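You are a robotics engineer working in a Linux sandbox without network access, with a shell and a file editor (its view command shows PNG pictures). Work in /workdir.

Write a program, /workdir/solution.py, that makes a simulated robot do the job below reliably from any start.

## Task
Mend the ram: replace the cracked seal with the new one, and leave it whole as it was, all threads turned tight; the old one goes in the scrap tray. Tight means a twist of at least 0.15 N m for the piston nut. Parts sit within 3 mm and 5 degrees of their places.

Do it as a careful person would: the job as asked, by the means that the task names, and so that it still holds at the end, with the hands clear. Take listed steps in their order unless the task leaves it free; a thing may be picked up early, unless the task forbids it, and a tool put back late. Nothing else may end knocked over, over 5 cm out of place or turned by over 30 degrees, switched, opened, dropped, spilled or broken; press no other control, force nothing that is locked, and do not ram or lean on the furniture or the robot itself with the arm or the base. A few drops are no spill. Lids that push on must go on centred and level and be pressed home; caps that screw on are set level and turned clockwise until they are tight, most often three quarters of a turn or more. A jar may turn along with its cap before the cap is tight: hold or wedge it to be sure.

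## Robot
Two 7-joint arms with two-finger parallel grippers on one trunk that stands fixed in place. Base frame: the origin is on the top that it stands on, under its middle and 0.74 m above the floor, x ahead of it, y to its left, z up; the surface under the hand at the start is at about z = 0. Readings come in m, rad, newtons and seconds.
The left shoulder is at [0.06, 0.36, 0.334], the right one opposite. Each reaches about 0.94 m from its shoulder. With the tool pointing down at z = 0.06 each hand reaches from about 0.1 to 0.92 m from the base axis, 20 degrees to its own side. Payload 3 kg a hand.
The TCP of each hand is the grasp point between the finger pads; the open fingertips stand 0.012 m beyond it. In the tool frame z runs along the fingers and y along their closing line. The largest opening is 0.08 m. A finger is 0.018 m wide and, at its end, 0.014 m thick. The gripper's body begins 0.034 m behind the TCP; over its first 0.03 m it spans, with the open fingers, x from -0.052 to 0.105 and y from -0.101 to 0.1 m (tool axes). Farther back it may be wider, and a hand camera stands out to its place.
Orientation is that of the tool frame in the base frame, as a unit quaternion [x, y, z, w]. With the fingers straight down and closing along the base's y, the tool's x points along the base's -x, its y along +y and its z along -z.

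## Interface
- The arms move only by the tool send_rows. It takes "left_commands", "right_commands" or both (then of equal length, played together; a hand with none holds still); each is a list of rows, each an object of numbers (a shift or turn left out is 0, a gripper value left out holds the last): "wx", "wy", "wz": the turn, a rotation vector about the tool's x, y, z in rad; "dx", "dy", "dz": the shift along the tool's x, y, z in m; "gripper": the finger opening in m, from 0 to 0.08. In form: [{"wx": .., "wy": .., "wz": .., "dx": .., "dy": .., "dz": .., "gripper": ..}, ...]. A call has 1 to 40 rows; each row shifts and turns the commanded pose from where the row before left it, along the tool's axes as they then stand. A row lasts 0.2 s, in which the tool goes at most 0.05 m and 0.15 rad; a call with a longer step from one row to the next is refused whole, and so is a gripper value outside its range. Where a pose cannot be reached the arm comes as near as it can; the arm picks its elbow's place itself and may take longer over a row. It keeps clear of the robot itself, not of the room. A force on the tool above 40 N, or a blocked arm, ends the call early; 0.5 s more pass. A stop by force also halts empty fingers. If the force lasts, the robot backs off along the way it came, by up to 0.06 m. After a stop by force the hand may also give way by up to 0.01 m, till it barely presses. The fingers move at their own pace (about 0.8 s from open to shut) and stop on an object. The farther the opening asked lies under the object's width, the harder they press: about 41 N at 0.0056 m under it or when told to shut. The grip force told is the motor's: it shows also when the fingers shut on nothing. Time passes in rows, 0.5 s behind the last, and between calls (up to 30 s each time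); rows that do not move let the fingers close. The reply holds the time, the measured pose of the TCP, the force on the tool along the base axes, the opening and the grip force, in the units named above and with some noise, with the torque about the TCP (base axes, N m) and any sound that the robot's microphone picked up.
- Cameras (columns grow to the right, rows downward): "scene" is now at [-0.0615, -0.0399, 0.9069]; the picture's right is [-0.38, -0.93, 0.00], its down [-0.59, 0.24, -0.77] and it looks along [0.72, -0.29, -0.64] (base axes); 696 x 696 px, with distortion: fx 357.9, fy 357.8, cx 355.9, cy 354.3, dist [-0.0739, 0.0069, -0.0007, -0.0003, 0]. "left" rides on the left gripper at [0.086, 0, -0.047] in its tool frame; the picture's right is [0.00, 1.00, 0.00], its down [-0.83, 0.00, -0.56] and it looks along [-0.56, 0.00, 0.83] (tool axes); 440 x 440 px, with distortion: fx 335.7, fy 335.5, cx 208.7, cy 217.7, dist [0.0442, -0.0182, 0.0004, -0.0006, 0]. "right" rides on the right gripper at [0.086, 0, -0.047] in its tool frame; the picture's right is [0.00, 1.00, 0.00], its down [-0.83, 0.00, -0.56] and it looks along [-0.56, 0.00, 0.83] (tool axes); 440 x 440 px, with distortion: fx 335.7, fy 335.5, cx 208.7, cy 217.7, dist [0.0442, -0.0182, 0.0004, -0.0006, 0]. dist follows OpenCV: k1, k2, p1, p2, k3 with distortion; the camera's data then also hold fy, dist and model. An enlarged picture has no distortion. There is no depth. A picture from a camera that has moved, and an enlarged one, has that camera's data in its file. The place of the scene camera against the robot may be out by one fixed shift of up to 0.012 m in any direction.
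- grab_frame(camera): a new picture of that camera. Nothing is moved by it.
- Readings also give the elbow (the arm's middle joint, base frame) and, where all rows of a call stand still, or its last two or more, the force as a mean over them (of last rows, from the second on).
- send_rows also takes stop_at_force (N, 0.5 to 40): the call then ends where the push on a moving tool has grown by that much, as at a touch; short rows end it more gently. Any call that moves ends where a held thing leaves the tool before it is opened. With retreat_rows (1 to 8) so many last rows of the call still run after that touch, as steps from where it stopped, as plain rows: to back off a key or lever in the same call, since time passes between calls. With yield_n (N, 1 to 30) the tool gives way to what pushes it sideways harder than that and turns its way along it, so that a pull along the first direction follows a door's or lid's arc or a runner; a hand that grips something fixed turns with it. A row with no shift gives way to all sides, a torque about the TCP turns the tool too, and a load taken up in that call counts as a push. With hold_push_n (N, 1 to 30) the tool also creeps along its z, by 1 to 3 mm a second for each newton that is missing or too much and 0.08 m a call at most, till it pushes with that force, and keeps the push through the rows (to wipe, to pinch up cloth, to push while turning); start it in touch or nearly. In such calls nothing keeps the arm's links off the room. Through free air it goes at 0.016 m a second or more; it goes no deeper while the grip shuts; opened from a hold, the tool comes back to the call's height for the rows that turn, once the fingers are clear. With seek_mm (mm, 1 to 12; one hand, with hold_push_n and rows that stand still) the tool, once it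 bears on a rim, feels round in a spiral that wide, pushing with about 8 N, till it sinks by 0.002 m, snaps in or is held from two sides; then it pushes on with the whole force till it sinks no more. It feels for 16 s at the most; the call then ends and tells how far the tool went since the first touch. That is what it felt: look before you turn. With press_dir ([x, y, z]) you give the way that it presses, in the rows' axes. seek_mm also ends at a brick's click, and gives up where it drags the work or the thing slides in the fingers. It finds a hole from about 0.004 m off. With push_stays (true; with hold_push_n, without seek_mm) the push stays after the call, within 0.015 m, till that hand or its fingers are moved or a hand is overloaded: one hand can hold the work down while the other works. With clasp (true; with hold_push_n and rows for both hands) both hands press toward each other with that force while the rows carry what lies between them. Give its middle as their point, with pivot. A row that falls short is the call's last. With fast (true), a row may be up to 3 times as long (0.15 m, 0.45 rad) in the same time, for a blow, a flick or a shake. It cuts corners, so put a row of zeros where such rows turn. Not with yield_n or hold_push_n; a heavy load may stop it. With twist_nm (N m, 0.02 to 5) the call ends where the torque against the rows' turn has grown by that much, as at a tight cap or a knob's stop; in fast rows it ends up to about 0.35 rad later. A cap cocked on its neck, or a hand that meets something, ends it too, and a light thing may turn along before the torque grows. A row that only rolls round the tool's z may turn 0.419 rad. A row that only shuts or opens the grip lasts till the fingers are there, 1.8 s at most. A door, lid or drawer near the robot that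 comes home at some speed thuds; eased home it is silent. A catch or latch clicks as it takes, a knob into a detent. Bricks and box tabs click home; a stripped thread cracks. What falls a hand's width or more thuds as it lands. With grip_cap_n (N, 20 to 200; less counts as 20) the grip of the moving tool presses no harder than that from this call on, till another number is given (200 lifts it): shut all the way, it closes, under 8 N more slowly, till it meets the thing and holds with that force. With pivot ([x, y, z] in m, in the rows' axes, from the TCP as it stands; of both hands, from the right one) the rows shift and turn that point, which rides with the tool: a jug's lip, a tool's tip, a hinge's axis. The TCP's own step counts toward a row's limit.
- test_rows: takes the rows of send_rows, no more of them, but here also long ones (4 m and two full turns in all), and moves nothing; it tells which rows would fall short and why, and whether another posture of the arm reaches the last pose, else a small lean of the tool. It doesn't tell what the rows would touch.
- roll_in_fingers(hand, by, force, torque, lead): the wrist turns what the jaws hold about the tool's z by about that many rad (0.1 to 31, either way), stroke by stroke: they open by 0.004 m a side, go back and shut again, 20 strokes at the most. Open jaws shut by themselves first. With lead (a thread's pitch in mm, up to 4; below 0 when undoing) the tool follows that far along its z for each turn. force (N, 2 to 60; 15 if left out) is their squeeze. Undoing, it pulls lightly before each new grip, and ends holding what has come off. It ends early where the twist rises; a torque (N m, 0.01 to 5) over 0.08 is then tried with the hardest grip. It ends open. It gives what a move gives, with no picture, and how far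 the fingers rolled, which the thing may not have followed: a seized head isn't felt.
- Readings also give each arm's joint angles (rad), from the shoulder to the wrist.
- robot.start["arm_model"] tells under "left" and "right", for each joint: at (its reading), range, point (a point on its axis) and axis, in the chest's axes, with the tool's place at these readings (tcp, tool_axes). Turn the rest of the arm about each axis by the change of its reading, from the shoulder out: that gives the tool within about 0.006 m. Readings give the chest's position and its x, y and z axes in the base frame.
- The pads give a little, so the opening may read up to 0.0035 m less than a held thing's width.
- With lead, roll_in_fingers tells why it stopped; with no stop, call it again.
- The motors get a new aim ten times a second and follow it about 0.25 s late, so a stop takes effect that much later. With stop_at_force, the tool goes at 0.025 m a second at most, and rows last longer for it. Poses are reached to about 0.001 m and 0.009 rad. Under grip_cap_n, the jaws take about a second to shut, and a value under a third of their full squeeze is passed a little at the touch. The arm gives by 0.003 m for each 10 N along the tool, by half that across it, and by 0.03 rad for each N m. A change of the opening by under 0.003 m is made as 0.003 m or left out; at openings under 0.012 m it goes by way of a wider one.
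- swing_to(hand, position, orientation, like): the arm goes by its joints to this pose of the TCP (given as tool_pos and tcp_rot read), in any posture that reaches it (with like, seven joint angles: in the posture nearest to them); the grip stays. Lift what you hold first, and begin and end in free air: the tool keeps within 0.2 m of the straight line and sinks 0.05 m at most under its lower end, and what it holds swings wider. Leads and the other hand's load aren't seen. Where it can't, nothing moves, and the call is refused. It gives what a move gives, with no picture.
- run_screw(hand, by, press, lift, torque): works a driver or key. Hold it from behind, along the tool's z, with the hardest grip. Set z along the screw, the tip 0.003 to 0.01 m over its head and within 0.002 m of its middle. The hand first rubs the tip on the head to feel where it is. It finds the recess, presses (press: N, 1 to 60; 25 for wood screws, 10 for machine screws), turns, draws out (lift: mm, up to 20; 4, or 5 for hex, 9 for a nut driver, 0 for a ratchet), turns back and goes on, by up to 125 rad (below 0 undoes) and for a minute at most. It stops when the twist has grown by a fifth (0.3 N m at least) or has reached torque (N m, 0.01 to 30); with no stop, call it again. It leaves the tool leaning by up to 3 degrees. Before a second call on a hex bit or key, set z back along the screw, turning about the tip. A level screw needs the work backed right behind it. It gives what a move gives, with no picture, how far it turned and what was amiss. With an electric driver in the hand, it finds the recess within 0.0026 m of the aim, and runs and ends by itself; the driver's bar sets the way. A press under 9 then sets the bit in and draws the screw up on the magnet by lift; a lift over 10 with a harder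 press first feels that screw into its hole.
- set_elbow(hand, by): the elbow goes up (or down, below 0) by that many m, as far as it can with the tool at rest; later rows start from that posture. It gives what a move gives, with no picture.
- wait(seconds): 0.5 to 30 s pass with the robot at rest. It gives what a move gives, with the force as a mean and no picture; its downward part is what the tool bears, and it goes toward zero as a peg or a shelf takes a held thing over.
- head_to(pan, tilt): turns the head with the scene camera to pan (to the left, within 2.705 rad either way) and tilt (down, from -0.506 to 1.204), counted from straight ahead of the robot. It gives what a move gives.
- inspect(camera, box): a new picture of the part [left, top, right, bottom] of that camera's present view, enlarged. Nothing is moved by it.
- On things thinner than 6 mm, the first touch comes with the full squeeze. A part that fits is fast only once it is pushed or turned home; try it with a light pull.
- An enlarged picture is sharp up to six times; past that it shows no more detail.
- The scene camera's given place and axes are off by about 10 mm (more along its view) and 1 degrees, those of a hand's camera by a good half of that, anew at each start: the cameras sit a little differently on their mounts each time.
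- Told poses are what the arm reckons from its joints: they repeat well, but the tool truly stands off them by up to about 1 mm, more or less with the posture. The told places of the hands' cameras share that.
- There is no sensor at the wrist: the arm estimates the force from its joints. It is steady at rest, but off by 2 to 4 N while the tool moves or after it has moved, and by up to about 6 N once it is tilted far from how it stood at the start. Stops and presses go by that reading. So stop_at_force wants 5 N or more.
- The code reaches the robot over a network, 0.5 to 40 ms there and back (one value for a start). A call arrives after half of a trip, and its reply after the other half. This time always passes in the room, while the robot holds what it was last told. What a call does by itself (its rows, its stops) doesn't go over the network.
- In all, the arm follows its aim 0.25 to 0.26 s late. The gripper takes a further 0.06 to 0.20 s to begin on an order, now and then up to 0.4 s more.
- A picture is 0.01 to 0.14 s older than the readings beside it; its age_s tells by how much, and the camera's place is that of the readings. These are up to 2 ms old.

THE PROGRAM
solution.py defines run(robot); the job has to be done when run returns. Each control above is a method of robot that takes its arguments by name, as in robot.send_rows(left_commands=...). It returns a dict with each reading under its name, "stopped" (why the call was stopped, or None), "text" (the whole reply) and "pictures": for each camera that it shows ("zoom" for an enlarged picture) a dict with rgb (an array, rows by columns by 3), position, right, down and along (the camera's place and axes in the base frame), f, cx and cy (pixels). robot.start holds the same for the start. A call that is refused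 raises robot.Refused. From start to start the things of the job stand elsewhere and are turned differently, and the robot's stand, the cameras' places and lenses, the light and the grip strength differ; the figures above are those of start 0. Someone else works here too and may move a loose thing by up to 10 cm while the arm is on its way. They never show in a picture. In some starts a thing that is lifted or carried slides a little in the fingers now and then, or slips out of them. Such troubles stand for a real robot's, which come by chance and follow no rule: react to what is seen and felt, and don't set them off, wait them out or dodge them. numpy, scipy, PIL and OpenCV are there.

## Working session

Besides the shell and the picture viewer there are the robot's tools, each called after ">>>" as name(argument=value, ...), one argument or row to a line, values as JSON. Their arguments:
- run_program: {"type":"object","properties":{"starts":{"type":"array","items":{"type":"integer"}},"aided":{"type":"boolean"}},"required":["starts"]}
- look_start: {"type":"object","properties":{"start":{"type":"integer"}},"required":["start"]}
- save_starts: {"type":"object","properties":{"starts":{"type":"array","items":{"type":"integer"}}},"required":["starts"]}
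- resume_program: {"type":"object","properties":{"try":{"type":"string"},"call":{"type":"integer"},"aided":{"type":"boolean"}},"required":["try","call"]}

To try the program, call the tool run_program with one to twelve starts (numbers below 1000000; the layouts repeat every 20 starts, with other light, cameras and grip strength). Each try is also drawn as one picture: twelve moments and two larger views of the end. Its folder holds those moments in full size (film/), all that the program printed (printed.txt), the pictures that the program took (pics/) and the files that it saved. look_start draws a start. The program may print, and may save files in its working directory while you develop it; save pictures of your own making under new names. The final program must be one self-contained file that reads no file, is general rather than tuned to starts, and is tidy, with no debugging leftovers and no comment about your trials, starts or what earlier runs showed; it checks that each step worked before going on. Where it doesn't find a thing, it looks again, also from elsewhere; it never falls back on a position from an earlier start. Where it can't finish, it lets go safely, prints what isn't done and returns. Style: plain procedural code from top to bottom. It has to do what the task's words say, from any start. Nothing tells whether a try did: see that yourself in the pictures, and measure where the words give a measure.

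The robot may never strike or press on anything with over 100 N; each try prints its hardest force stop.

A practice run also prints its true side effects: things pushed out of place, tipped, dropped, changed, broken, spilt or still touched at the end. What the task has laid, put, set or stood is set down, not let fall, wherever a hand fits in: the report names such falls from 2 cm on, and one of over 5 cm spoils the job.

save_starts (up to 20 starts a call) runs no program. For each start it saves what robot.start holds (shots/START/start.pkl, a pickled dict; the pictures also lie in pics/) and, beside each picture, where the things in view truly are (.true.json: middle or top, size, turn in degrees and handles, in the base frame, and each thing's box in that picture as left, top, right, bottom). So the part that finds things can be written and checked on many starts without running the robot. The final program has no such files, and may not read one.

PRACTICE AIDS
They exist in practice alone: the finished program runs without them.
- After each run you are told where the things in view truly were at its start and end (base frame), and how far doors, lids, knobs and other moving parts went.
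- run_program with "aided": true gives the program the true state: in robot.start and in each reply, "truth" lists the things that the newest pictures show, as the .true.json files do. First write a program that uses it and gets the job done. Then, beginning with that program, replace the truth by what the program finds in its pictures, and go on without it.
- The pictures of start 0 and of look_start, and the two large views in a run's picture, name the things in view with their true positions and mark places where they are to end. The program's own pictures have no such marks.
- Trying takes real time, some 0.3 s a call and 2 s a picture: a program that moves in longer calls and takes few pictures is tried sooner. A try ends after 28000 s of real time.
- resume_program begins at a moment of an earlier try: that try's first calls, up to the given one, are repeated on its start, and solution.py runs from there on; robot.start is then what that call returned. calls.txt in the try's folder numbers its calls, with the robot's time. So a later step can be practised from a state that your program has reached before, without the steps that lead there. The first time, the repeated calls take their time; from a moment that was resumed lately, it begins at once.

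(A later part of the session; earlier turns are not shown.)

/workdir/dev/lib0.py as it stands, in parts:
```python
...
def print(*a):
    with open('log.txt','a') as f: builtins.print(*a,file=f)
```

```bash
cd /workdir; cat > dev/sl.sh <<'E'
#!/bin/bash
cut -c1-${2:-150} $1 | awk '/^      /{$1=$1; printf "  {%s}",$0;next} {printf "\n%s",$0}'; echo
E
chmod +x dev/sl.sh; dev/sl.sh runs/010_start0/log.txt 125
```

```text
[0.52, 0.143, 0.028, 2.053, -0.003, 0.944, 0.55]
[0.361, 0.216, 0.194, 2.098, -0.058, 0.833, -0.981]
[0.246, 0.15, 0.314, 2.054, -0.059, 0.944, -2.55]
[-1.344, -0.946, 1.672, 2.018, 1.025, 1.241, 1.48]
[-0.201, 0.08, 0.461, 2.171, 0.958, 1.063, 1.094]
[-0.033, 0.258, 0.318, 2.201, 1.031, 0.918, 0.916]
[0.246, 0.871, 0.161, 1.077, 0.314, 1.92, 0.569]
[0.342, 0.267, 0.026, 2.171, 1.148, 0.923, 0.923]
undone: t=117.7 p=[ 0.5503 -0.0598  0.1764] F=[0.5, -1.6, 1.1] op=0.0184 gf=41.3   {piston nut [0.55, -0.06, 0.169] -120.0 0}
up: t=119.2 p=[ 0.55   -0.0597  0.2095] F=[0.2, -1.4, 0.0] op=0.0184 gf=41.2   {piston nut [0.55, -0.059, 0.202] -120.0 0}
touch: t=128.8 p=[ 0.6803 -0.1999  0.0144] F=[0.9, -1.5, 3.1] op=0.0184 gf=41.4 stopped in row 8 (right hand): the force on t  {piston nut [0.68, -0.2, 0.007] 0.0 0}
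at thick washer: t=136.5 p=[ 0.5499 -0.0627  0.1618] F=[-0.8, -5.1, 2.3] op=0.0464 gf=0.2 
grip: t=138.2 p=[ 0.5504 -0.0631  0.1619] F=[-0.7, -5.6, 2.3] op=0.0294 gf=41.0   {thick washer [0.55, -0.06, 0.148] -4.0 0}
off: t=139.7 p=[ 0.5501 -0.0632  0.1952] F=[-1.7, -5.2, 1.1] op=0.0294 gf=40.9   {thick washer [0.55, -0.06, 0.181] -4.0 0}
touch: t=145.8 p=[ 0.4106 -0.1732  0.0163] F=[-1.3, -5.6, 1.8] op=0.0294 gf=41.1 stopped in row 8 (right hand): the force on   {thick washer [0.41, -0.17, 0.003] -4.0 0}
laid: t=147.7 p=[ 0.4095 -0.173   0.045 ] F=[-1.5, -5.2, 0.5] op=0.0435 gf=0.1   {thick washer [0.41, -0.17, 0.003] -4.0 0}
at cushion sleeve: t=153.3 p=[ 0.5497 -0.0631  0.1446] F=[-1.5, -4.7, 2.8] op=0.0395 gf=0.0 
grip: t=154.4 p=[ 0.5501 -0.0631  0.1445] F=[1.2, -4.9, 2.6] op=0.0248 gf=41.3   {cushion sleeve [0.55, -0.06, 0.136] -2.0 0}
off: t=156.4 p=[ 0.5496 -0.063   0.1952] F=[-0.7, -6.6, 0.4] op=0.0248 gf=40.8   {cushion sleeve [0.549, -0.06, 0.186] -1.0 0}
touch: t=162.9 p=[ 0.6999 -0.3031  0.019 ] F=[-2.6, -5.9, 3.4] op=0.0248 gf=41.1 stopped in row 6 (right hand): the force on   {cushion sleeve [0.699, -0.3, 0.01] -2.0 0}
laid: t=164.8 p=[ 0.7008 -0.3025  0.0447] F=[-1.9, -6.1, 0.0] op=0.0378 gf=0.0   {cushion sleeve [0.699, -0.3, 0.01] -2.0 0}
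at buffer ring: t=171.2 p=[ 0.5509 -0.0612  0.1323] F=[-0.9, -5.4, 1.9] op=0.0518 gf=0.0 
grip: t=172.7 p=[ 0.5506 -0.0611  0.1324] F=[-2.4, -5.4, 2.2] op=0.0362 gf=41.0   {buffer ring [0.55, -0.06, 0.121] -1.0 0}
off: t=174.8 p=[ 0.5505 -0.0613  0.1945] F=[-1.2, -5.1, 1.2] op=0.0362 gf=41.2   {buffer ring [0.551, -0.06, 0.183] -1.0 0}
touch: t=181.7 p=[ 0.6308 -0.3023  0.016 ] F=[-1.0, -5.9, 3.1] op=0.0362 gf=41.1 stopped in row 9 (right hand): the force on   {buffer ring [0.63, -0.301, 0.005] -1.0 0}
laid: t=183.8 p=[ 0.6304 -0.303   0.0448] F=[-0.7, -5.1, 1.1] op=0.0501 gf=0.0   {buffer ring [0.63, -0.301, 0.005] -1.0 0}
at piston plate: t=190.2 p=[ 0.5509 -0.0624  0.1218] F=[-2.2, -5.3, 2.4] op=0.063 gf=0.1 
grip: t=191.8 p=[ 0.5506 -0.0622  0.122 ] F=[-1.8, -5.2, 2.8] op=0.0475 gf=40.9   {piston plate [0.55, -0.06, 0.112] -1.0 0}
off: t=194.2 p=[ 0.5499 -0.0619  0.1932] F=[-0.9, -5.7, -0.5] op=0.0474 gf=41.1   {piston plate [0.549, -0.06, 0.183] -1.0 0}
touch: t=200.7 p=[ 0.5507 -0.3023  0.0152] F=[-0.8, -5.7, 2.2] op=0.0474 gf=41.0 stopped in row 8 (right hand): the force on   {piston plate [0.55, -0.3, 0.005] -1.0 0}
laid: t=202.6 p=[ 0.5502 -0.3031  0.0444] F=[-0.3, -6.4, 2.4] op=0.0614 gf=0.1   {piston plate [0.55, -0.3, 0.005] -1.0 0}
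at guide ring: t=208.8 p=[ 0.5496 -0.0622  0.1129] F=[-2.4, -5.6, 2.1] op=0.0643 gf=0.0 
grip: t=210.4 p=[ 0.5496 -0.0621  0.1131] F=[-2.2, -5.4, 2.4] op=0.0482 gf=40.4   {guide ring [0.55, -0.06, 0.072] 0.0 0}  {guide ring [0.549, -0.06, 0.102] 0.0 0}
off: t=213.0 p=[ 0.5489 -0.0621  0.1943] F=[-0.6, -5.9, 1.5] op=0.0482 gf=40.8   {guide ring [0.55, -0.06, 0.072] 0.0 0}  {guide ring [0.549, -0.06, 0.183] 0.0 0}
touch: t=219.8 p=[ 0.4706 -0.303   0.0153] F=[-0.9, -5.3, 2.6] op=0.0482 gf=40.9 stopped in row 9 (right hand): the force on   {guide ring [0.55, -0.06, 0.072] 0.0 0}  {guide ring [0.47, -0.301, 0.004] 0.0 0}
laid: t=221.7 p=[ 0.4699 -0.3018  0.044 ] F=[-0.9, -5.6, 1.1] op=0.0622 gf=0.0   {guide ring [0.55, -0.06, 0.072] 0.0 0}  {guide ring [0.469, -0.301, 0.004] 0.0 0}
at backing ring: t=228.1 p=[ 0.5509 -0.0618  0.1059] F=[-1.7, -5.3, 2.2] op=0.0653 gf=0.1 
grip: t=229.8 p=[ 0.5507 -0.0617  0.1061] F=[-1.5, -5.3, 2.5] op=0.0491 gf=40.2   {backing ring [0.55, -0.06, 0.079] 0.0 0}  {backing ring [0.55, -0.06, 0.095] 0.0 0}
off: t=232.3 p=[ 0.5507 -0.0621  0.1935] F=[-1.6, -6.3, -3.6] op=0.0491 gf=40.8   {backing ring [0.55, -0.06, 0.166] 0.0 0}  {backing ring [0.55, -0.06, 0.182] 0.0 0}
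touch: t=238.3 p=[ 0.3906 -0.3023  0.0153] F=[-1.0, -6.2, 3.0] op=0.049 gf=40.1 stops so far: 1, the hardest at 48 N | stoppe  {backing ring [0.55, -0.061, 0.079] 12.0 0}  {backing ring [0.39, -0.299, 0.004] -3.0 2}
laid: t=240.4 p=[ 0.39   -0.3022  0.0449] F=[-1.6, -5.6, 0.4] op=0.0629 gf=0.0 stops so far: 1, the hardest at 48 N  {backing ring [0.55, -0.061, 0.079] 12.0 0}  {backing ring [0.39, -0.299, 0.003] -3.0 0}
hold: t=258.8 p=[ 0.5456 -0.0595  0.0658] F=[-0.2, -0.7, 0.9] op=0.0488 gf=41.1 stops so far: 1, the hardest at 48 N
every row is in reach
at: t=261.8 p=[ 0.5548 -0.0597  0.0969] F=[0.8, -3.9, 2.1] op=0.0659 gf=0.0 stops so far: 1, the hardest at 48 N  {piston body [0.55, -0.06, 0.083] 11.0 0}  {cracked seal [0.55, -0.061, 0.087] 11.0 1}
pulled: t=266.4 p=[ 0.5547 -0.0598  0.1338] F=[1.1, -2.7, 1.5] op=0.0499 gf=41.0 stops so far: 1, the hardest at 48 N  {piston body [0.55, -0.06, 0.083] 10.0 0}  {cracked seal [0.55, -0.059, 0.124] 11.0 1}
off: t=268.7 p=[ 0.5547 -0.0598  0.2037] F=[1.1, -3.0, -0.7] op=0.0499 gf=41.2 stops so far: 1, the hardest at 48 N  {piston body [0.55, -0.06, 0.083] 10.0 0}  {cracked seal [0.55, -0.059, 0.194] 11.0 1}
touch: t=285.0 p=[ 0.6093 -0.0401  0.1038] F=[-1.9, -5.8, 2.0] op=0.0499 gf=41.0 stops so far: 2, the hardest at 57 N | stopp  {piston body [0.55, -0.06, 0.083] 8.0 0}  {cracked seal [0.609, -0.037, 0.093] -58.0 12}
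grip new seal: t=304.9 p=[ 0.52   -0.1851  0.0155] F=[-1.2, -6.0, 2.5] op=0.0499 gf=41.5 stops so far: 3, the hardest at 57 N  {new seal [0.52, -0.183, 0.005] -76.0 0}
held: t=307.9 p=[ 0.5375 -0.1144  0.1949] F=[-1.7, -6.8, 1.5] op=0.0259 gf=0.0 heard: thud | stops so far: 3, the hardest at   {new seal [0.486, -0.175, 0.008] -82.0 175}
in: t=314.5 p=[ 0.5501 -0.0822  0.1257] F=[-1.1, -6.4, 2.1] op=0.0 gf=32.1 stops so far: 3, the hardest at 57 N | stopped in   {new seal [0.488, -0.176, 0.005] -81.0 180}
done: t=317.2 p=[ 0.5493 -0.0622  0.2044] F=[-0.5, -5.2, 1.7] op=0.065 gf=0.0 stops so far: 3, the hardest at 57 N  {new seal [0.488, -0.176, 0.005] -81.0 180}
grip backing ring: t=325.0 p=[ 0.3905 -0.3028  0.0159] F=[-1.2, -6.3, 2.1] op=0.0486 gf=41.1 stops so far: 3, the hardest at   {backing ring [0.549, -0.06, 0.079] 4.0 0}  {backing ring [0.39, -0.299, 0.003] -3.0 0}
held: t=329.7 p=[ 0.5505 -0.0636  0.1943] F=[-2.6, -6.9, 1.4] op=0.0486 gf=41.0 stops so far: 3, the hardest at 57 N  {backing ring [0.549, -0.06, 0.079] 4.0 0}  {backing ring [0.55, -0.06, 0.182] -3.0 0}
in: t=336.5 p=[ 0.5506 -0.0634  0.1023] F=[-1.0, -6.0, 2.0] op=0.0486 gf=40.2 stops so far: 3, the hardest at 57 N  {backing ring [0.549, -0.06, 0.079] 4.0 0}  {backing ring [0.55, -0.059, 0.089] -3.0 1}
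done: t=339.0 p=[ 0.5503 -0.0632  0.2049] F=[-1.3, -4.8, 0.9] op=0.0646 gf=0.1 stops so far: 3, the hardest at 57 N  {backing ring [0.549, -0.06, 0.079] 4.0 0}  {backing ring [0.55, -0.06, 0.085] -3.0 0}
grip guide ring: t=346.4 p=[ 0.4699 -0.3046  0.0174] F=[-1.3, -5.4, 2.5] op=0.0482 gf=40.8 stops so far: 3, the hardest at 57  {guide ring [0.549, -0.06, 0.072] 4.0 0}  {guide ring [0.469, -0.301, 0.004] 0.0 0}
held: t=350.9 p=[ 0.5508 -0.0633  0.1955] F=[-2.6, -5.2, 1.1] op=0.048 gf=40.6 stops so far: 3, the hardest at 57 N  {guide ring [0.549, -0.06, 0.072] 4.0 0}  {guide ring [0.55, -0.059, 0.182] 0.0 0}
in: t=356.9 p=[ 0.5503 -0.0633  0.1224] F=[-0.8, -6.9, 1.4] op=0.0482 gf=40.8 stops so far: 3, the hardest at 57 N | stopped   {guide ring [0.549, -0.06, 0.072] 4.0 0}  {guide ring [0.549, -0.06, 0.109] 0.0 0}
done: t=359.2 p=[ 0.5503 -0.0632  0.2047] F=[-1.0, -6.6, 1.3] op=0.0642 gf=0.0 stops so far: 3, the hardest at 57 N  {guide ring [0.549, -0.06, 0.072] 4.0 0}  {guide ring [0.55, -0.06, 0.092] 2.0 0}
grip piston plate: t=366.6 p=[ 0.5509 -0.3034  0.0164] F=[-0.8, -5.3, 2.6] op=0.0474 gf=41.0 stops so far: 3, the hardest at   {piston plate [0.55, -0.3, 0.005] -1.0 0}
held: t=370.9 p=[ 0.5503 -0.0627  0.1954] F=[-1.1, -7.4, 0.7] op=0.0474 gf=41.0 stops so far: 3, the hardest at 57 N  {piston plate [0.55, -0.06, 0.184] -1.0 0}
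in: t=376.9 p=[ 0.5507 -0.063   0.123 ] F=[-1.3, -6.8, 1.7] op=0.0474 gf=40.0 stops so far: 3, the hardest at 57 N | stopped   {piston plate [0.55, -0.06, 0.112] -1.0 0}
done: t=379.6 p=[ 0.5501 -0.0628  0.2048] F=[-2.7, -4.9, 1.2] op=0.0634 gf=0.1 stops so far: 3, the hardest at 57 N  {piston plate [0.55, -0.06, 0.112] -1.0 0}
grip buffer ring: t=387.1 p=[ 0.6301 -0.3041  0.0163] F=[-2.0, -5.6, 2.2] op=0.0362 gf=40.4 stops so far: 3, the hardest at 5  {buffer ring [0.629, -0.301, 0.005] -1.0 0}
held: t=391.6 p=[ 0.5498 -0.063   0.1958] F=[-0.7, -6.2, 1.1] op=0.0362 gf=40.8 stops so far: 3, the hardest at 57 N  {buffer ring [0.549, -0.06, 0.184] -1.0 0}
in: t=397.0 p=[ 0.5502 -0.0626  0.1329] F=[-1.3, -6.3, 2.2] op=0.0362 gf=40.0 stops so far: 3, the hardest at 57 N | stopped   {buffer ring [0.55, -0.06, 0.121] -1.0 0}
done: t=399.3 p=[ 0.55   -0.0637  0.2045] F=[-1.5, -7.2, 2.0] op=0.0522 gf=0.0 stops so far: 3, the hardest at 57 N  {buffer ring [0.55, -0.06, 0.121] -1.0 0}
grip cushion sleeve: t=406.8 p=[ 0.6994 -0.303   0.0183] F=[-1.3, -6.1, 2.2] op=0.0248 gf=41.4 stops so far: 3, the hardest a  {cushion sleeve [0.699, -0.3, 0.01] -2.0 0}
held: t=411.5 p=[ 0.5501 -0.0638  0.1936] F=[-1.0, -5.9, 0.7] op=0.0248 gf=41.1 stops so far: 3, the hardest at 57 N  {cushion sleeve [0.55, -0.061, 0.185] -2.0 0}
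in: t=415.9 p=[ 0.5509 -0.0633  0.1437] F=[-3.2, -6.1, 2.9] op=0.0248 gf=41.2 stops so far: 3, the hardest at 57 N | stopped   {cushion sleeve [0.55, -0.06, 0.136] -2.0 0}
done: t=418.2 p=[ 0.5502 -0.0633  0.2047] F=[-1.4, -6.1, -0.4] op=0.0398 gf=0.2 stops so far: 3, the hardest at 57 N  {cushion sleeve [0.55, -0.06, 0.136] -2.0 0}
grip thick washer: t=424.7 p=[ 0.4103 -0.1734  0.0149] F=[-1.9, -6.0, 3.3] op=0.0298 gf=40.9 stops so far: 3, the hardest at   {thick washer [0.41, -0.17, 0.003] -4.0 0}
held: t=428.6 p=[ 0.5493 -0.0631  0.1947] F=[-2.1, -6.0, 1.2] op=0.0298 gf=41.4 stops so far: 3, the hardest at 57 N  {thick washer [0.549, -0.06, 0.182] -4.0 0}
in: t=432.1 p=[ 0.5504 -0.0632  0.1605] F=[-2.0, -6.2, 2.7] op=0.0298 gf=41.6 stops so far: 3, the hardest at 57 N | stopped   {thick washer [0.55, -0.06, 0.148] -4.0 0}
done: t=434.2 p=[ 0.5498 -0.0629  0.2049] F=[-0.7, -5.9, 1.5] op=0.0458 gf=0.1 stops so far: 3, the hardest at 57 N  {thick washer [0.55, -0.06, 0.148] -4.0 0}
```

```bash
cd /workdir; cat > pk.py <<'E'
#!/usr/bin/env python3
"""pk.py out cols size pkl... : montage of saved shots"""
import sys,pickle
from PIL import Image,ImageDraw
out,cols,size=sys.argv[1],int(sys.argv[2]),int(sys.argv[3]); fs=sys.argv[4:]
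rows=(len(fs)+cols-1)//cols
im=Image.new('RGB',(cols*size,rows*size))
for i,f in enumerate(fs):
    a=Image.fromarray(pickle.load(open(f,'rb'))['pic']['rgb']).resize((size,size),Image.LANCZOS)
    ImageDraw.Draw(a).text((3,3),f.split('/')[-1][:-4],fill=(255,255,0))
    im.paste(a,((i%cols)*size,(i//cols)*size))
im.save(out)
E
chmod +x pk.py; R=runs/010_start0; ./pk.py v/a.png 4 350 $R/*laidz.pkl $R/*barez.pkl $R/*abovez.pkl $R/*_pre.pkl $R/*_bare.pkl
```

```text
(no output)
```

View /workdir/v/a.png

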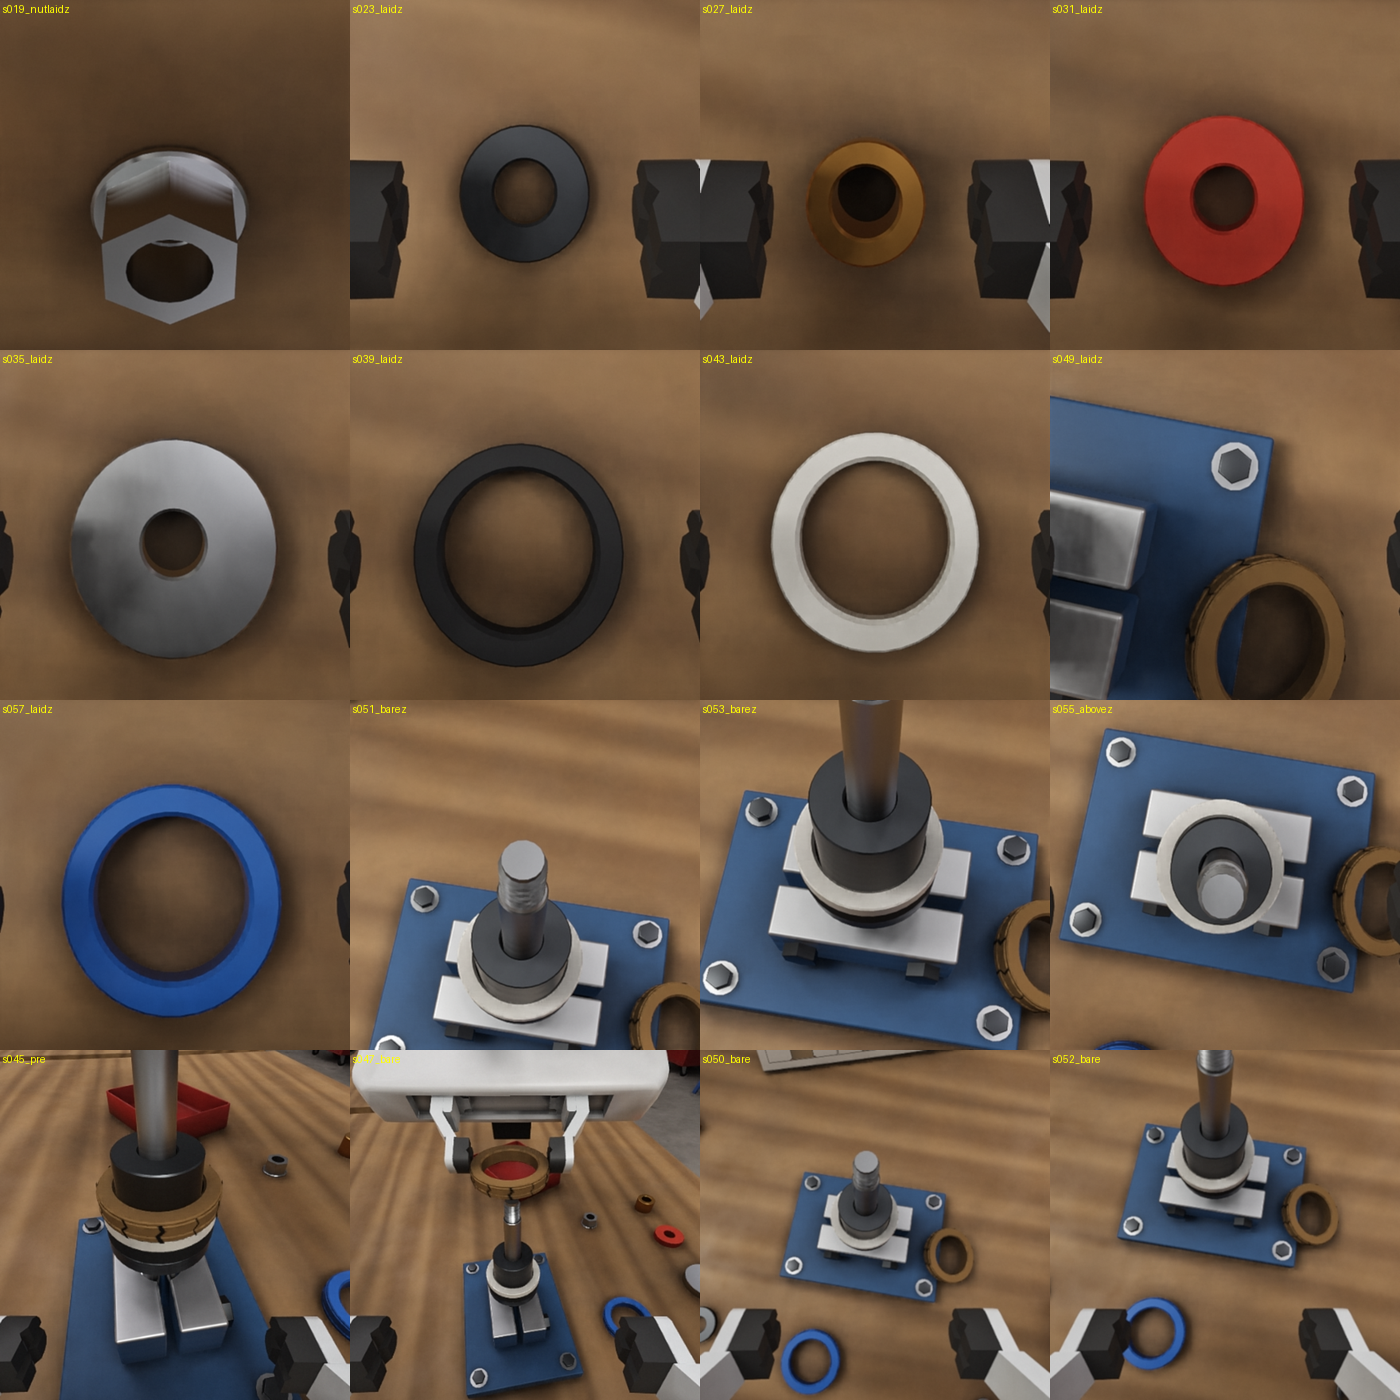

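```bash
cd /workdir/dev && cat > vis0.py <<'E'
import numpy as np, cv2, pickle, glob
from scipy.spatial.transform import Rotation as Rot
np.set_printoptions(precision=4, suppress=True, linewidth=200)
def rot(v): return Rot.from_rotvec(v).as_matrix()
def load(f):
    d=pickle.load(open(f,'rb')); p=d['pic']; h=d['cam']
    v=dict(rgb=p['rgb'],img=cv2.GaussianBlur(p['rgb'].astype(np.float32),(0,0),0.7),f=np.array([p['f'],p.get('fy',p['f'])]),c=np.array([p['cx'],p['cy']]),dist=np.array(p.get('dist',[0]*5),float),
           p0=np.array(p['position']),R0=Rot.from_matrix(np.column_stack([p['right'],p['down'],p['along']])).as_matrix(),truth=d['truth'],name=f)
    if h!='scene':
        v['tp']=np.array(d['r'][h+'_tool_pos']); v['tR']=Rot.from_quat(d['r'][h+'_tcp_rot']).as_matrix(); v['open']=d['r'][h+'_opening']
    return v
def campose(v,m): return v['p0']+v['R0']@m[:3], v['R0']@rot(m[3:6])
def project(v,X,m):
    p,R=campose(v,m); Y=(X-p)@R; x,y=Y[...,0]/Y[...,2],Y[...,1]/Y[...,2]; k1,k2,p1,p2,_=v['dist']; r=x*x+y*y; s=1+k1*r+k2*r*r
    return np.stack([x*s+2*p1*x*y+p2*(r+2*x*x),y*s+p1*(r+2*y*y)+2*p2*x*y],-1)*v['f']+v['c']
def sample(img,uv):
    return cv2.remap(img,uv[...,0].astype(np.float32),uv[...,1].astype(np.float32),cv2.INTER_LINEAR,borderMode=cv2.BORDER_REPLICATE)
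def circle(c,r,z,n=48):
    a=np.arange(n)*2*np.pi/n; u=np.column_stack([np.cos(a),np.sin(a),0*a])
    return np.array([c[0],c[1],z])+r*u, np.column_stack([-u[:,1],u[:,0],0*a])
def poly(pts,z,n):
    P=[];T=[];pts=np.column_stack([pts,np.full(len(pts),z)])
    for a,b in zip(pts,np.roll(pts,-1,0)):
        s=np.linspace(0.12,0.88,n)[:,None];P.append(a+s*(b-a));T.append(np.tile((b-a)/np.linalg.norm(b-a),(n,1)))
    return np.vstack(P),np.vstack(T)
def find_edges(v,uv,nrm,k):
    s=np.arange(-k-1,k+1.01,0.5); prof=sample(v['img'],uv[:,None]+s[None,:,None]*nrm[:,None])
    g=np.linalg.norm(prof[:,2:]-prof[:,:-2],axis=2); s=s[1:-1]
    pk=(g[:,1:-1]>=g[:,:-2])&(g[:,1:-1]>=g[:,2:])
    i=np.argmax(pk*np.sqrt(g[:,1:-1])*np.exp(-0.5*(s[1:-1]/k)**2*2),axis=1)+1; j=np.arange(len(i))
    a,b,c=g[j,i-1],g[j,i],g[j,i+1]
    return s[i]+0.25*(a-c)/np.minimum(a-2*b+c,-1e-6), b*pk[j,i-1]
def hidden_by_fingers(v,X,cp):
    s=np.linspace(0.0,1,60)[:,None,None]; d=X-cp; L=np.linalg.norm(d,axis=1,keepdims=True)
    Q=(cp+d/L*np.minimum(L,0.07+s*0.06)-v['tp'])@v['tR']; y=np.abs(Q[...,1])-v['open']/2
    return ((np.abs(Q[...,0])<0.013)&(y>-0.003)&(y<0.032)&(Q[...,2]<0.015)&(Q[...,2]>-0.06)).any(0)
def inside_rev(Q,prof):
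    r=np.hypot(Q[...,0],Q[...,1]); z=Q[...,2]; out=np.zeros(r.shape,bool)
    for z0,z1,ri,ro in prof: out|=(z>z0+3e-4)&(z<z1-3e-4)&(r<ro-3e-4)&(r>ri+3e-4*(ri>0)-1e-9)
    return out
def gn(fun,x,free,prior=None,it=4,sc=0.7):
    for _ in range(it):
        r,w=fun(x); J=np.column_stack([(fun(x+1e-5*np.eye(len(x))[i])[0]-r)/1e-5 for i in free])
        W=w/(1+(r/sc)**2); H=J.T@(J*W[:,None]); x=x.copy(); x[free]-=np.linalg.solve(H+1e-3*np.eye(len(free)),J.T@(W*r))
    return x,H
def draw(v,uv,out=None,s=2,col=(0,255,0)):
    im=cv2.resize(v['rgb'],None,fx=s,fy=s,interpolation=cv2.INTER_CUBIC) if out is None else out
    for u in uv: cv2.circle(im,(int(round(((u[0]+.5)*s-.5)*8)),int(round(((u[1]+.5)*s-.5)*8))),8,col,-1,cv2.LINE_AA,3)
    return im
E
cat > ba.py <<'E'
from vis0 import *
import sys
names='tx ty tz rx ry rz x y yaw z px py ph bx by br bh cx c0 c1 ch rp rb rw rr zr rn zn'.split()
x=np.array([0,0,0,0,0,0,0.55,-0.06,0,0, 0.075,0.055,0.01,0.064,0.044,0.008,0.0115,0.04,0.0035,0.025,0.036,0.0245,0.019,0.016,0.005,0.1675,0.011,0.1645])
def model(x):
    g=dict(zip(names,x)); sq=np.array([[1,1],[-1,1],[-1,-1],[1,-1]])
    E=[poly(sq*[g['px'],g['py']],g['ph'],20)]+[circle(s*[g['bx'],g['by']],g['br'],g['bh'],16) for s in sq]
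    for s in (1,-1): E.append(poly(sq*[g['cx'],(g['c1']-g['c0'])/2]+[0,s*(g['c1']+g['c0'])/2],g['ch'],8))
    for r,z in ((g['rp'],0.1165),(g['rb'],0.1255),(g['rw'],0.1505),(g['rr'],g['zr'])): E.append(circle((0,0),r,z,36))
    a=np.radians(30+60*np.arange(6)); E.append(poly(g['rn']*np.column_stack([np.cos(a),np.sin(a)]),g['zn'],5))
    P=np.vstack([e[0] for e in E]);T=np.vstack([e[1] for e in E]); R=rot([0,0,g['yaw']])
    return P@R.T+[g['x'],g['y'],g['z']],T@R.T
prof=[(0.06,0.1165,0,0.0255),(0.1165,0.1255,0,0.019),(0.1255,0.1455,0,0.013),(0.1455,0.1505,0,0.016),(0.1505,0.1645,0,0.0095),(0.16,0.1675,0,0.005)]
V=[load(f) for f in sorted(glob.glob('../runs/010_start0/s*_'+sys.argv[1]+'.pkl'))]
for k,free in [(12,range(9)),(8,range(9)),(5,range(9)),(4,[i for i in range(len(x)) if names[i]!='z']),(3,[i for i in range(len(x)) if names[i]!='z']),(2,[i for i in range(len(x)) if names[i]!='z']),(2,range(len(x)))]:
    P,T=model(x); obs=[]
    for v in V:
        cp,_=campose(v,x); d=cp-P; d/=np.linalg.norm(d,axis=1,keepdims=True)
        Q=P-[x[6],x[7],0]+np.arange(0.001,0.2,0.001)[:,None,None]*d
        uv=project(v,P,x); ok=~inside_rev(Q,prof).any(0)&~hidden_by_fingers(v,P,cp)&(uv>3).all(1)&(uv<436).all(1)
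        t=project(v,P+1e-4*T,x)-uv; n=np.column_stack([t[:,1],-t[:,0]]); n/=np.linalg.norm(n,axis=1,keepdims=True)
        o,gm=find_edges(v,uv[ok],n[ok],k); obs.append((ok,uv[ok]+o[:,None]*n[ok],n[ok],np.minimum(gm/20,1)**2))
    def fun(x):
        P,_=model(x); return np.concatenate([((project(v,P[o[0]],x)-o[1])*o[2]).sum(1) for v,o in zip(V,obs)]),np.concatenate([o[3] for o in obs])
    x,H=gn(fun,x,list(free),sc=k/4)
    print(k,np.median(np.abs(fun(x)[0])).round(2),' '.join(f'{n}={a*1000:.2f}' for n,a in zip(names,x)))
ims=[draw(v,project(v,model(x)[0][o[0]],x)) for v,o in zip(V,obs)]
cv2.imwrite('../v/a.png',np.hstack([ims[1],ims[5]])[:,:,::-1])
E
python3 ba.py cal | tail -3; python3 ba.py calz | tail -2
```

```text
3 0.28 tx=0.76 ty=0.68 tz=-3.22 rx=-9.38 ry=-0.53 rz=3.03 x=549.17 y=-59.21 yaw=-3.96 z=0.00 px=73.89 py=54.10 ph=14.06 bx=62.43 by=42.65 br=8.11 bh=15.61 cx=39.42 c0=3.25 c1=25.46 ch=38.75 rp=24.20 rb=18.87 rw=15.94 rr=4.89 zr=168.38 rn=11.08 zn=164.81
2 0.28 tx=0.75 ty=0.68 tz=-3.23 rx=-9.34 ry=-0.52 rz=2.97 x=549.16 y=-59.21 yaw=-3.90 z=0.00 px=73.91 py=54.10 ph=14.09 bx=62.45 by=42.66 br=8.12 bh=15.58 cx=39.44 c0=3.25 c1=25.44 ch=38.66 rp=24.19 rb=18.85 rw=15.93 rr=4.89 zr=168.39 rn=11.08 zn=164.80
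2 0.27 tx=0.75 ty=0.58 tz=-3.31 rx=-9.60 ry=-0.48 rz=2.90 x=549.17 y=-59.19 yaw=-3.83 z=-0.61 px=73.94 py=54.15 ph=14.61 bx=62.50 by=42.70 br=8.12 bh=16.05 cx=39.46 c0=3.25 c1=25.47 ch=39.19 rp=24.23 rb=18.85 rw=15.99 rr=4.90 zr=168.93 rn=11.09 zn=165.30
2 0.32 tx=0.90 ty=0.91 tz=-3.73 rx=-8.10 ry=-1.48 rz=3.65 x=549.12 y=-59.19 yaw=-4.30 z=0.00 px=74.00 py=54.28 ph=13.71 bx=62.69 by=42.79 br=8.05 bh=14.86 cx=39.46 c0=3.38 c1=25.38 ch=38.50 rp=24.22 rb=18.90 rw=15.87 rr=4.96 zr=168.63 rn=11.09 zn=165.00
2 0.29 tx=0.91 ty=0.84 tz=-3.99 rx=-8.25 ry=-1.50 rz=3.64 x=549.11 y=-59.18 yaw=-4.30 z=-0.37 px=74.13 py=54.36 ph=13.78 bx=62.81 by=42.87 br=8.07 bh=14.92 cx=39.54 c0=3.41 c1=25.41 ch=38.57 rp=24.27 rb=18.92 rw=15.91 rr=4.98 zr=168.96 rn=11.11 zn=165.30
```

View /workdir/v/a.png

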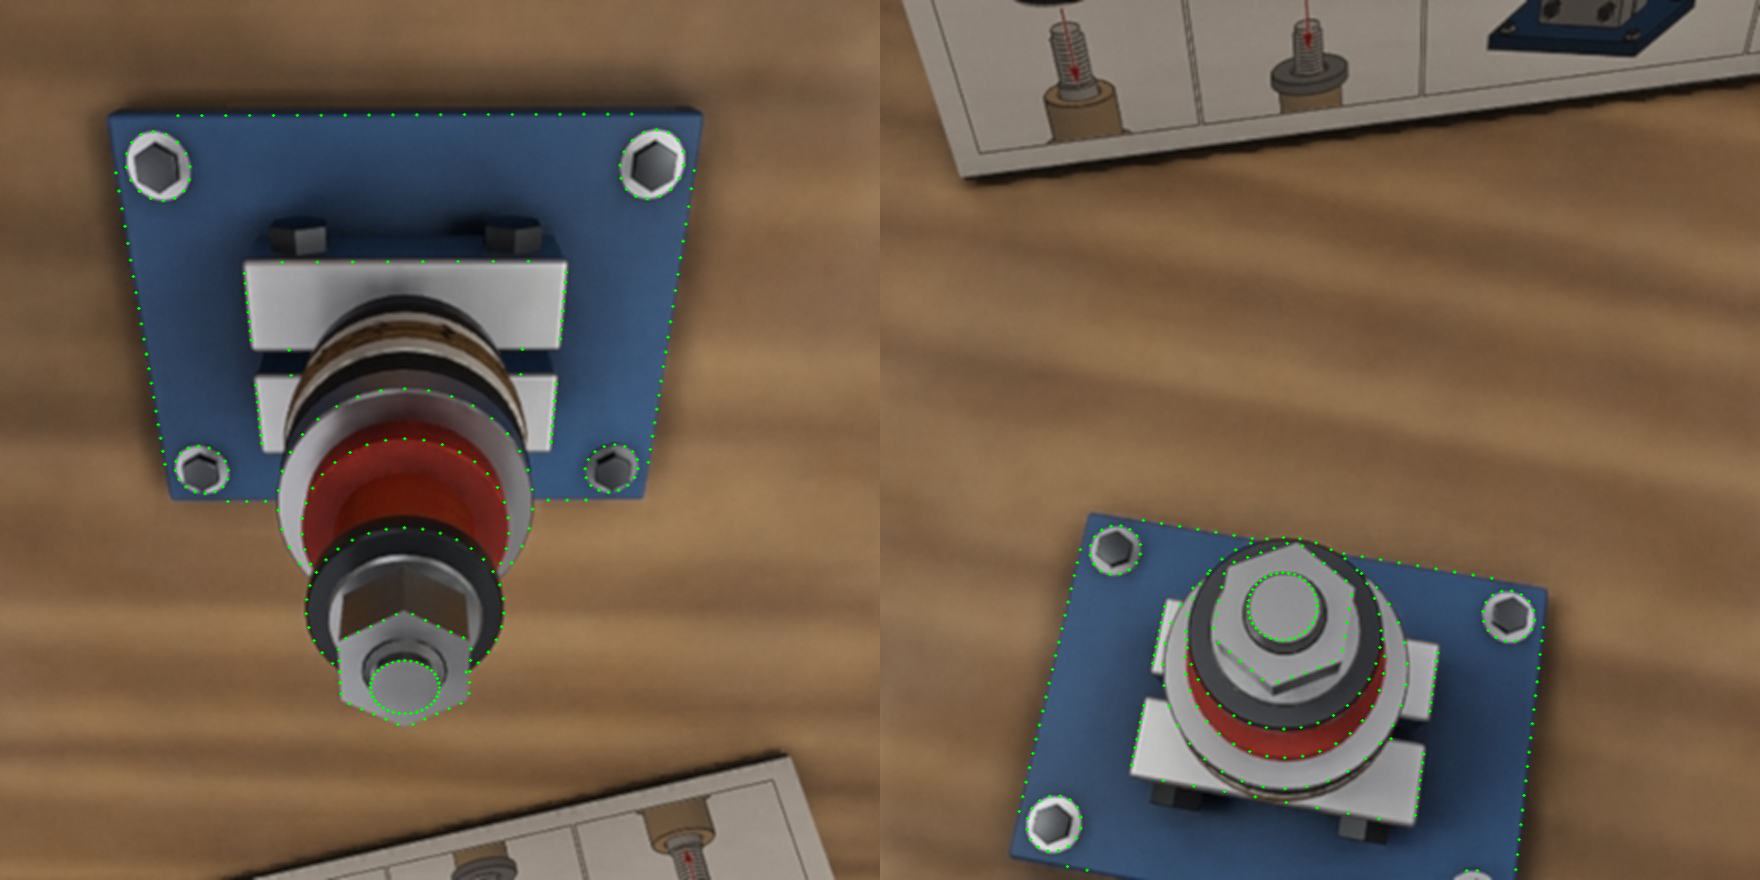

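```bash
cd /workdir; ls; ls dev runs; cat dev/lib0.py dev/lib1.py
```

```text
dev
mont.py
pics
pk.py
runs
shots
solution.py
start0
v
dev:
ba.py
e1.py
e2.py
e3.py
e4.py
kin.py
lib0.py
lib1.py
sl.sh
vis0.py

runs:
002_start1
003_start18
004_start0
005_start0
006_start0
007_start0
008_start2
009_start0
010_start0
import numpy as np, cv2, pickle
from scipy.spatial.transform import Rotation as Rot
np.set_printoptions(precision=4, suppress=True, linewidth=200)
S={}
def call(name, **kw):
    r=getattr(S['robot'],name)(**kw)
    if 'left_tool_pos' in r: S['r']=r
    if 'truth' in r: S['truth']=r['truth']
    return r
def init(robot):
    S['robot']=robot; S['r']=robot.start; S['truth']=robot.start.get('truth',[]); S['n']=0
    if 'left_tool_pos' not in robot.start: call('wait',seconds=0.5)
def pose(h):
    return np.array(S['r'][h+'_tool_pos']), Rot.from_quat(S['r'][h+'_tcp_rot']).as_matrix()
def ori(az,tilt=0.0):
    """tool z leans by tilt from straight down toward azimuth az; tool x (camera side) is toward az / up"""
    d=np.array([np.cos(az),np.sin(az),0]); u=np.array([0,0,1.])
    z=d*np.sin(tilt)-u*np.cos(tilt); x=d*np.cos(tilt)+u*np.sin(tilt)
    return np.column_stack([x,np.cross(z,x),z])
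def rows_to(p0,R0,p1,R1,step=0.03,turn=0.14):
    w=Rot.from_matrix(R0.T@R1).as_rotvec()
    n=int(max(1,np.ceil(np.linalg.norm(p1-p0)/step),np.ceil(np.linalg.norm(w)/turn)))
    out=[];R=R0
    for i in range(n):
        d=R.T@(p1-p0)/n
        out.append(dict(dx=d[0],dy=d[1],dz=d[2],wx=w[0]/n,wy=w[1]/n,wz=w[2]/n))
        R=R@Rot.from_rotvec(w/n).as_matrix()
    return [{k:float(v) for k,v in r.items()} for r in out]
def send(h,rows,**kw):
    for i in range(0,len(rows),40):
        r=call('send_rows',**{h+'_commands':rows[i:i+40]},**kw)
        if r['stopped']: break
    return r
def move(h,p,R=None,step=0.03,grip=None,**kw):
    p0,R0=pose(h)
    rows=rows_to(p0,R0,np.array(p,float),R0 if R is None else R,step)
    if grip is not None: rows[0]['gripper']=grip
    return send(h,rows+([] if kw else [{}]),**kw)
def grip(h,w,**kw): return send(h,[{'gripper':w}],**kw)
def extra(r):
    skip=('time','left_','right_','chest','head pan','left joints','right joints')
    return ' | '.join(l for l in r['text'].split('\n') if not l.startswith(skip))
def log(tag,h,names=()):
    r=S['r']; p,R=pose(h)
    print(f"{tag}: t={r['time']} p={p} F={r[h+'_contact_force']} op={r[h+'_opening']} gf={r[h+'_grasp_force']} {extra(r)[:110]}")
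    for t in S['truth']:
        if t['name'] in names: print('     ',t['name'],t.get('centre'),t['yaw'],t.get('tilt'))
def shot(cam,tag='',box=None):
    r=call('grab_frame',camera=cam) if box is None else call('inspect',camera=cam,box=box)
    pic=list(r['pictures'].values())[0]
    S['n']+=1
    pickle.dump(dict(pic=pic,r={k:v for k,v in S['r'].items() if k!='pictures'},truth=S['truth'],cam=cam),open(f"s{S['n']:03d}_{tag}.pkl",'wb'))
    return pic
def swing(h,p,R,like=None):
    kw={} if like is None else {'like':[float(v) for v in like]}
    return call('swing_to',hand=h,position=[float(v) for v in p],orientation=[float(v) for v in Rot.from_matrix(R).as_quat()],**kw)
import builtins
def print(*a):
    with open('log.txt','a') as f: builtins.print(*a,file=f)
CMD={}
def sync(h): CMD[h]=pose(h)
def move(h,p,R=None,step=0.03,grip=None,turn=0.14,**kw):
    if h not in CMD: sync(h)
    p0,R0=CMD[h]; R=R0 if R is None else R; p=np.array(p,float)
    rows=rows_to(p0,R0,p,R,step,turn)
    if grip is not None: rows[0]['gripper']=grip
    r=send(h,rows+([] if kw else [{}]),**kw)
    CMD[h]=(p,R)
    if r['stopped'] or 'hold_push_n' in kw: sync(h)
    return r
_swing=swing
def swing(h,p,R,like=None):
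    r=_swing(h,p,R,like); CMD[h]=(np.array(p,float),R); return r
def tcp_for(corner,az,th):
    R=ori(az,th); return np.array(corner)-R@np.array([-0.009,0,0.012])
def tr(name,near=None):
    c=[t for t in S['truth'] if t['name']==name]
    return max(c,key=lambda t:t['centre'][2]) if near is None else min(c,key=lambda t:np.linalg.norm(np.array(t['centre'][:2])-near[:2]))
def Rz(a): return Rot.from_rotvec([0,0,a]).as_matrix()
```

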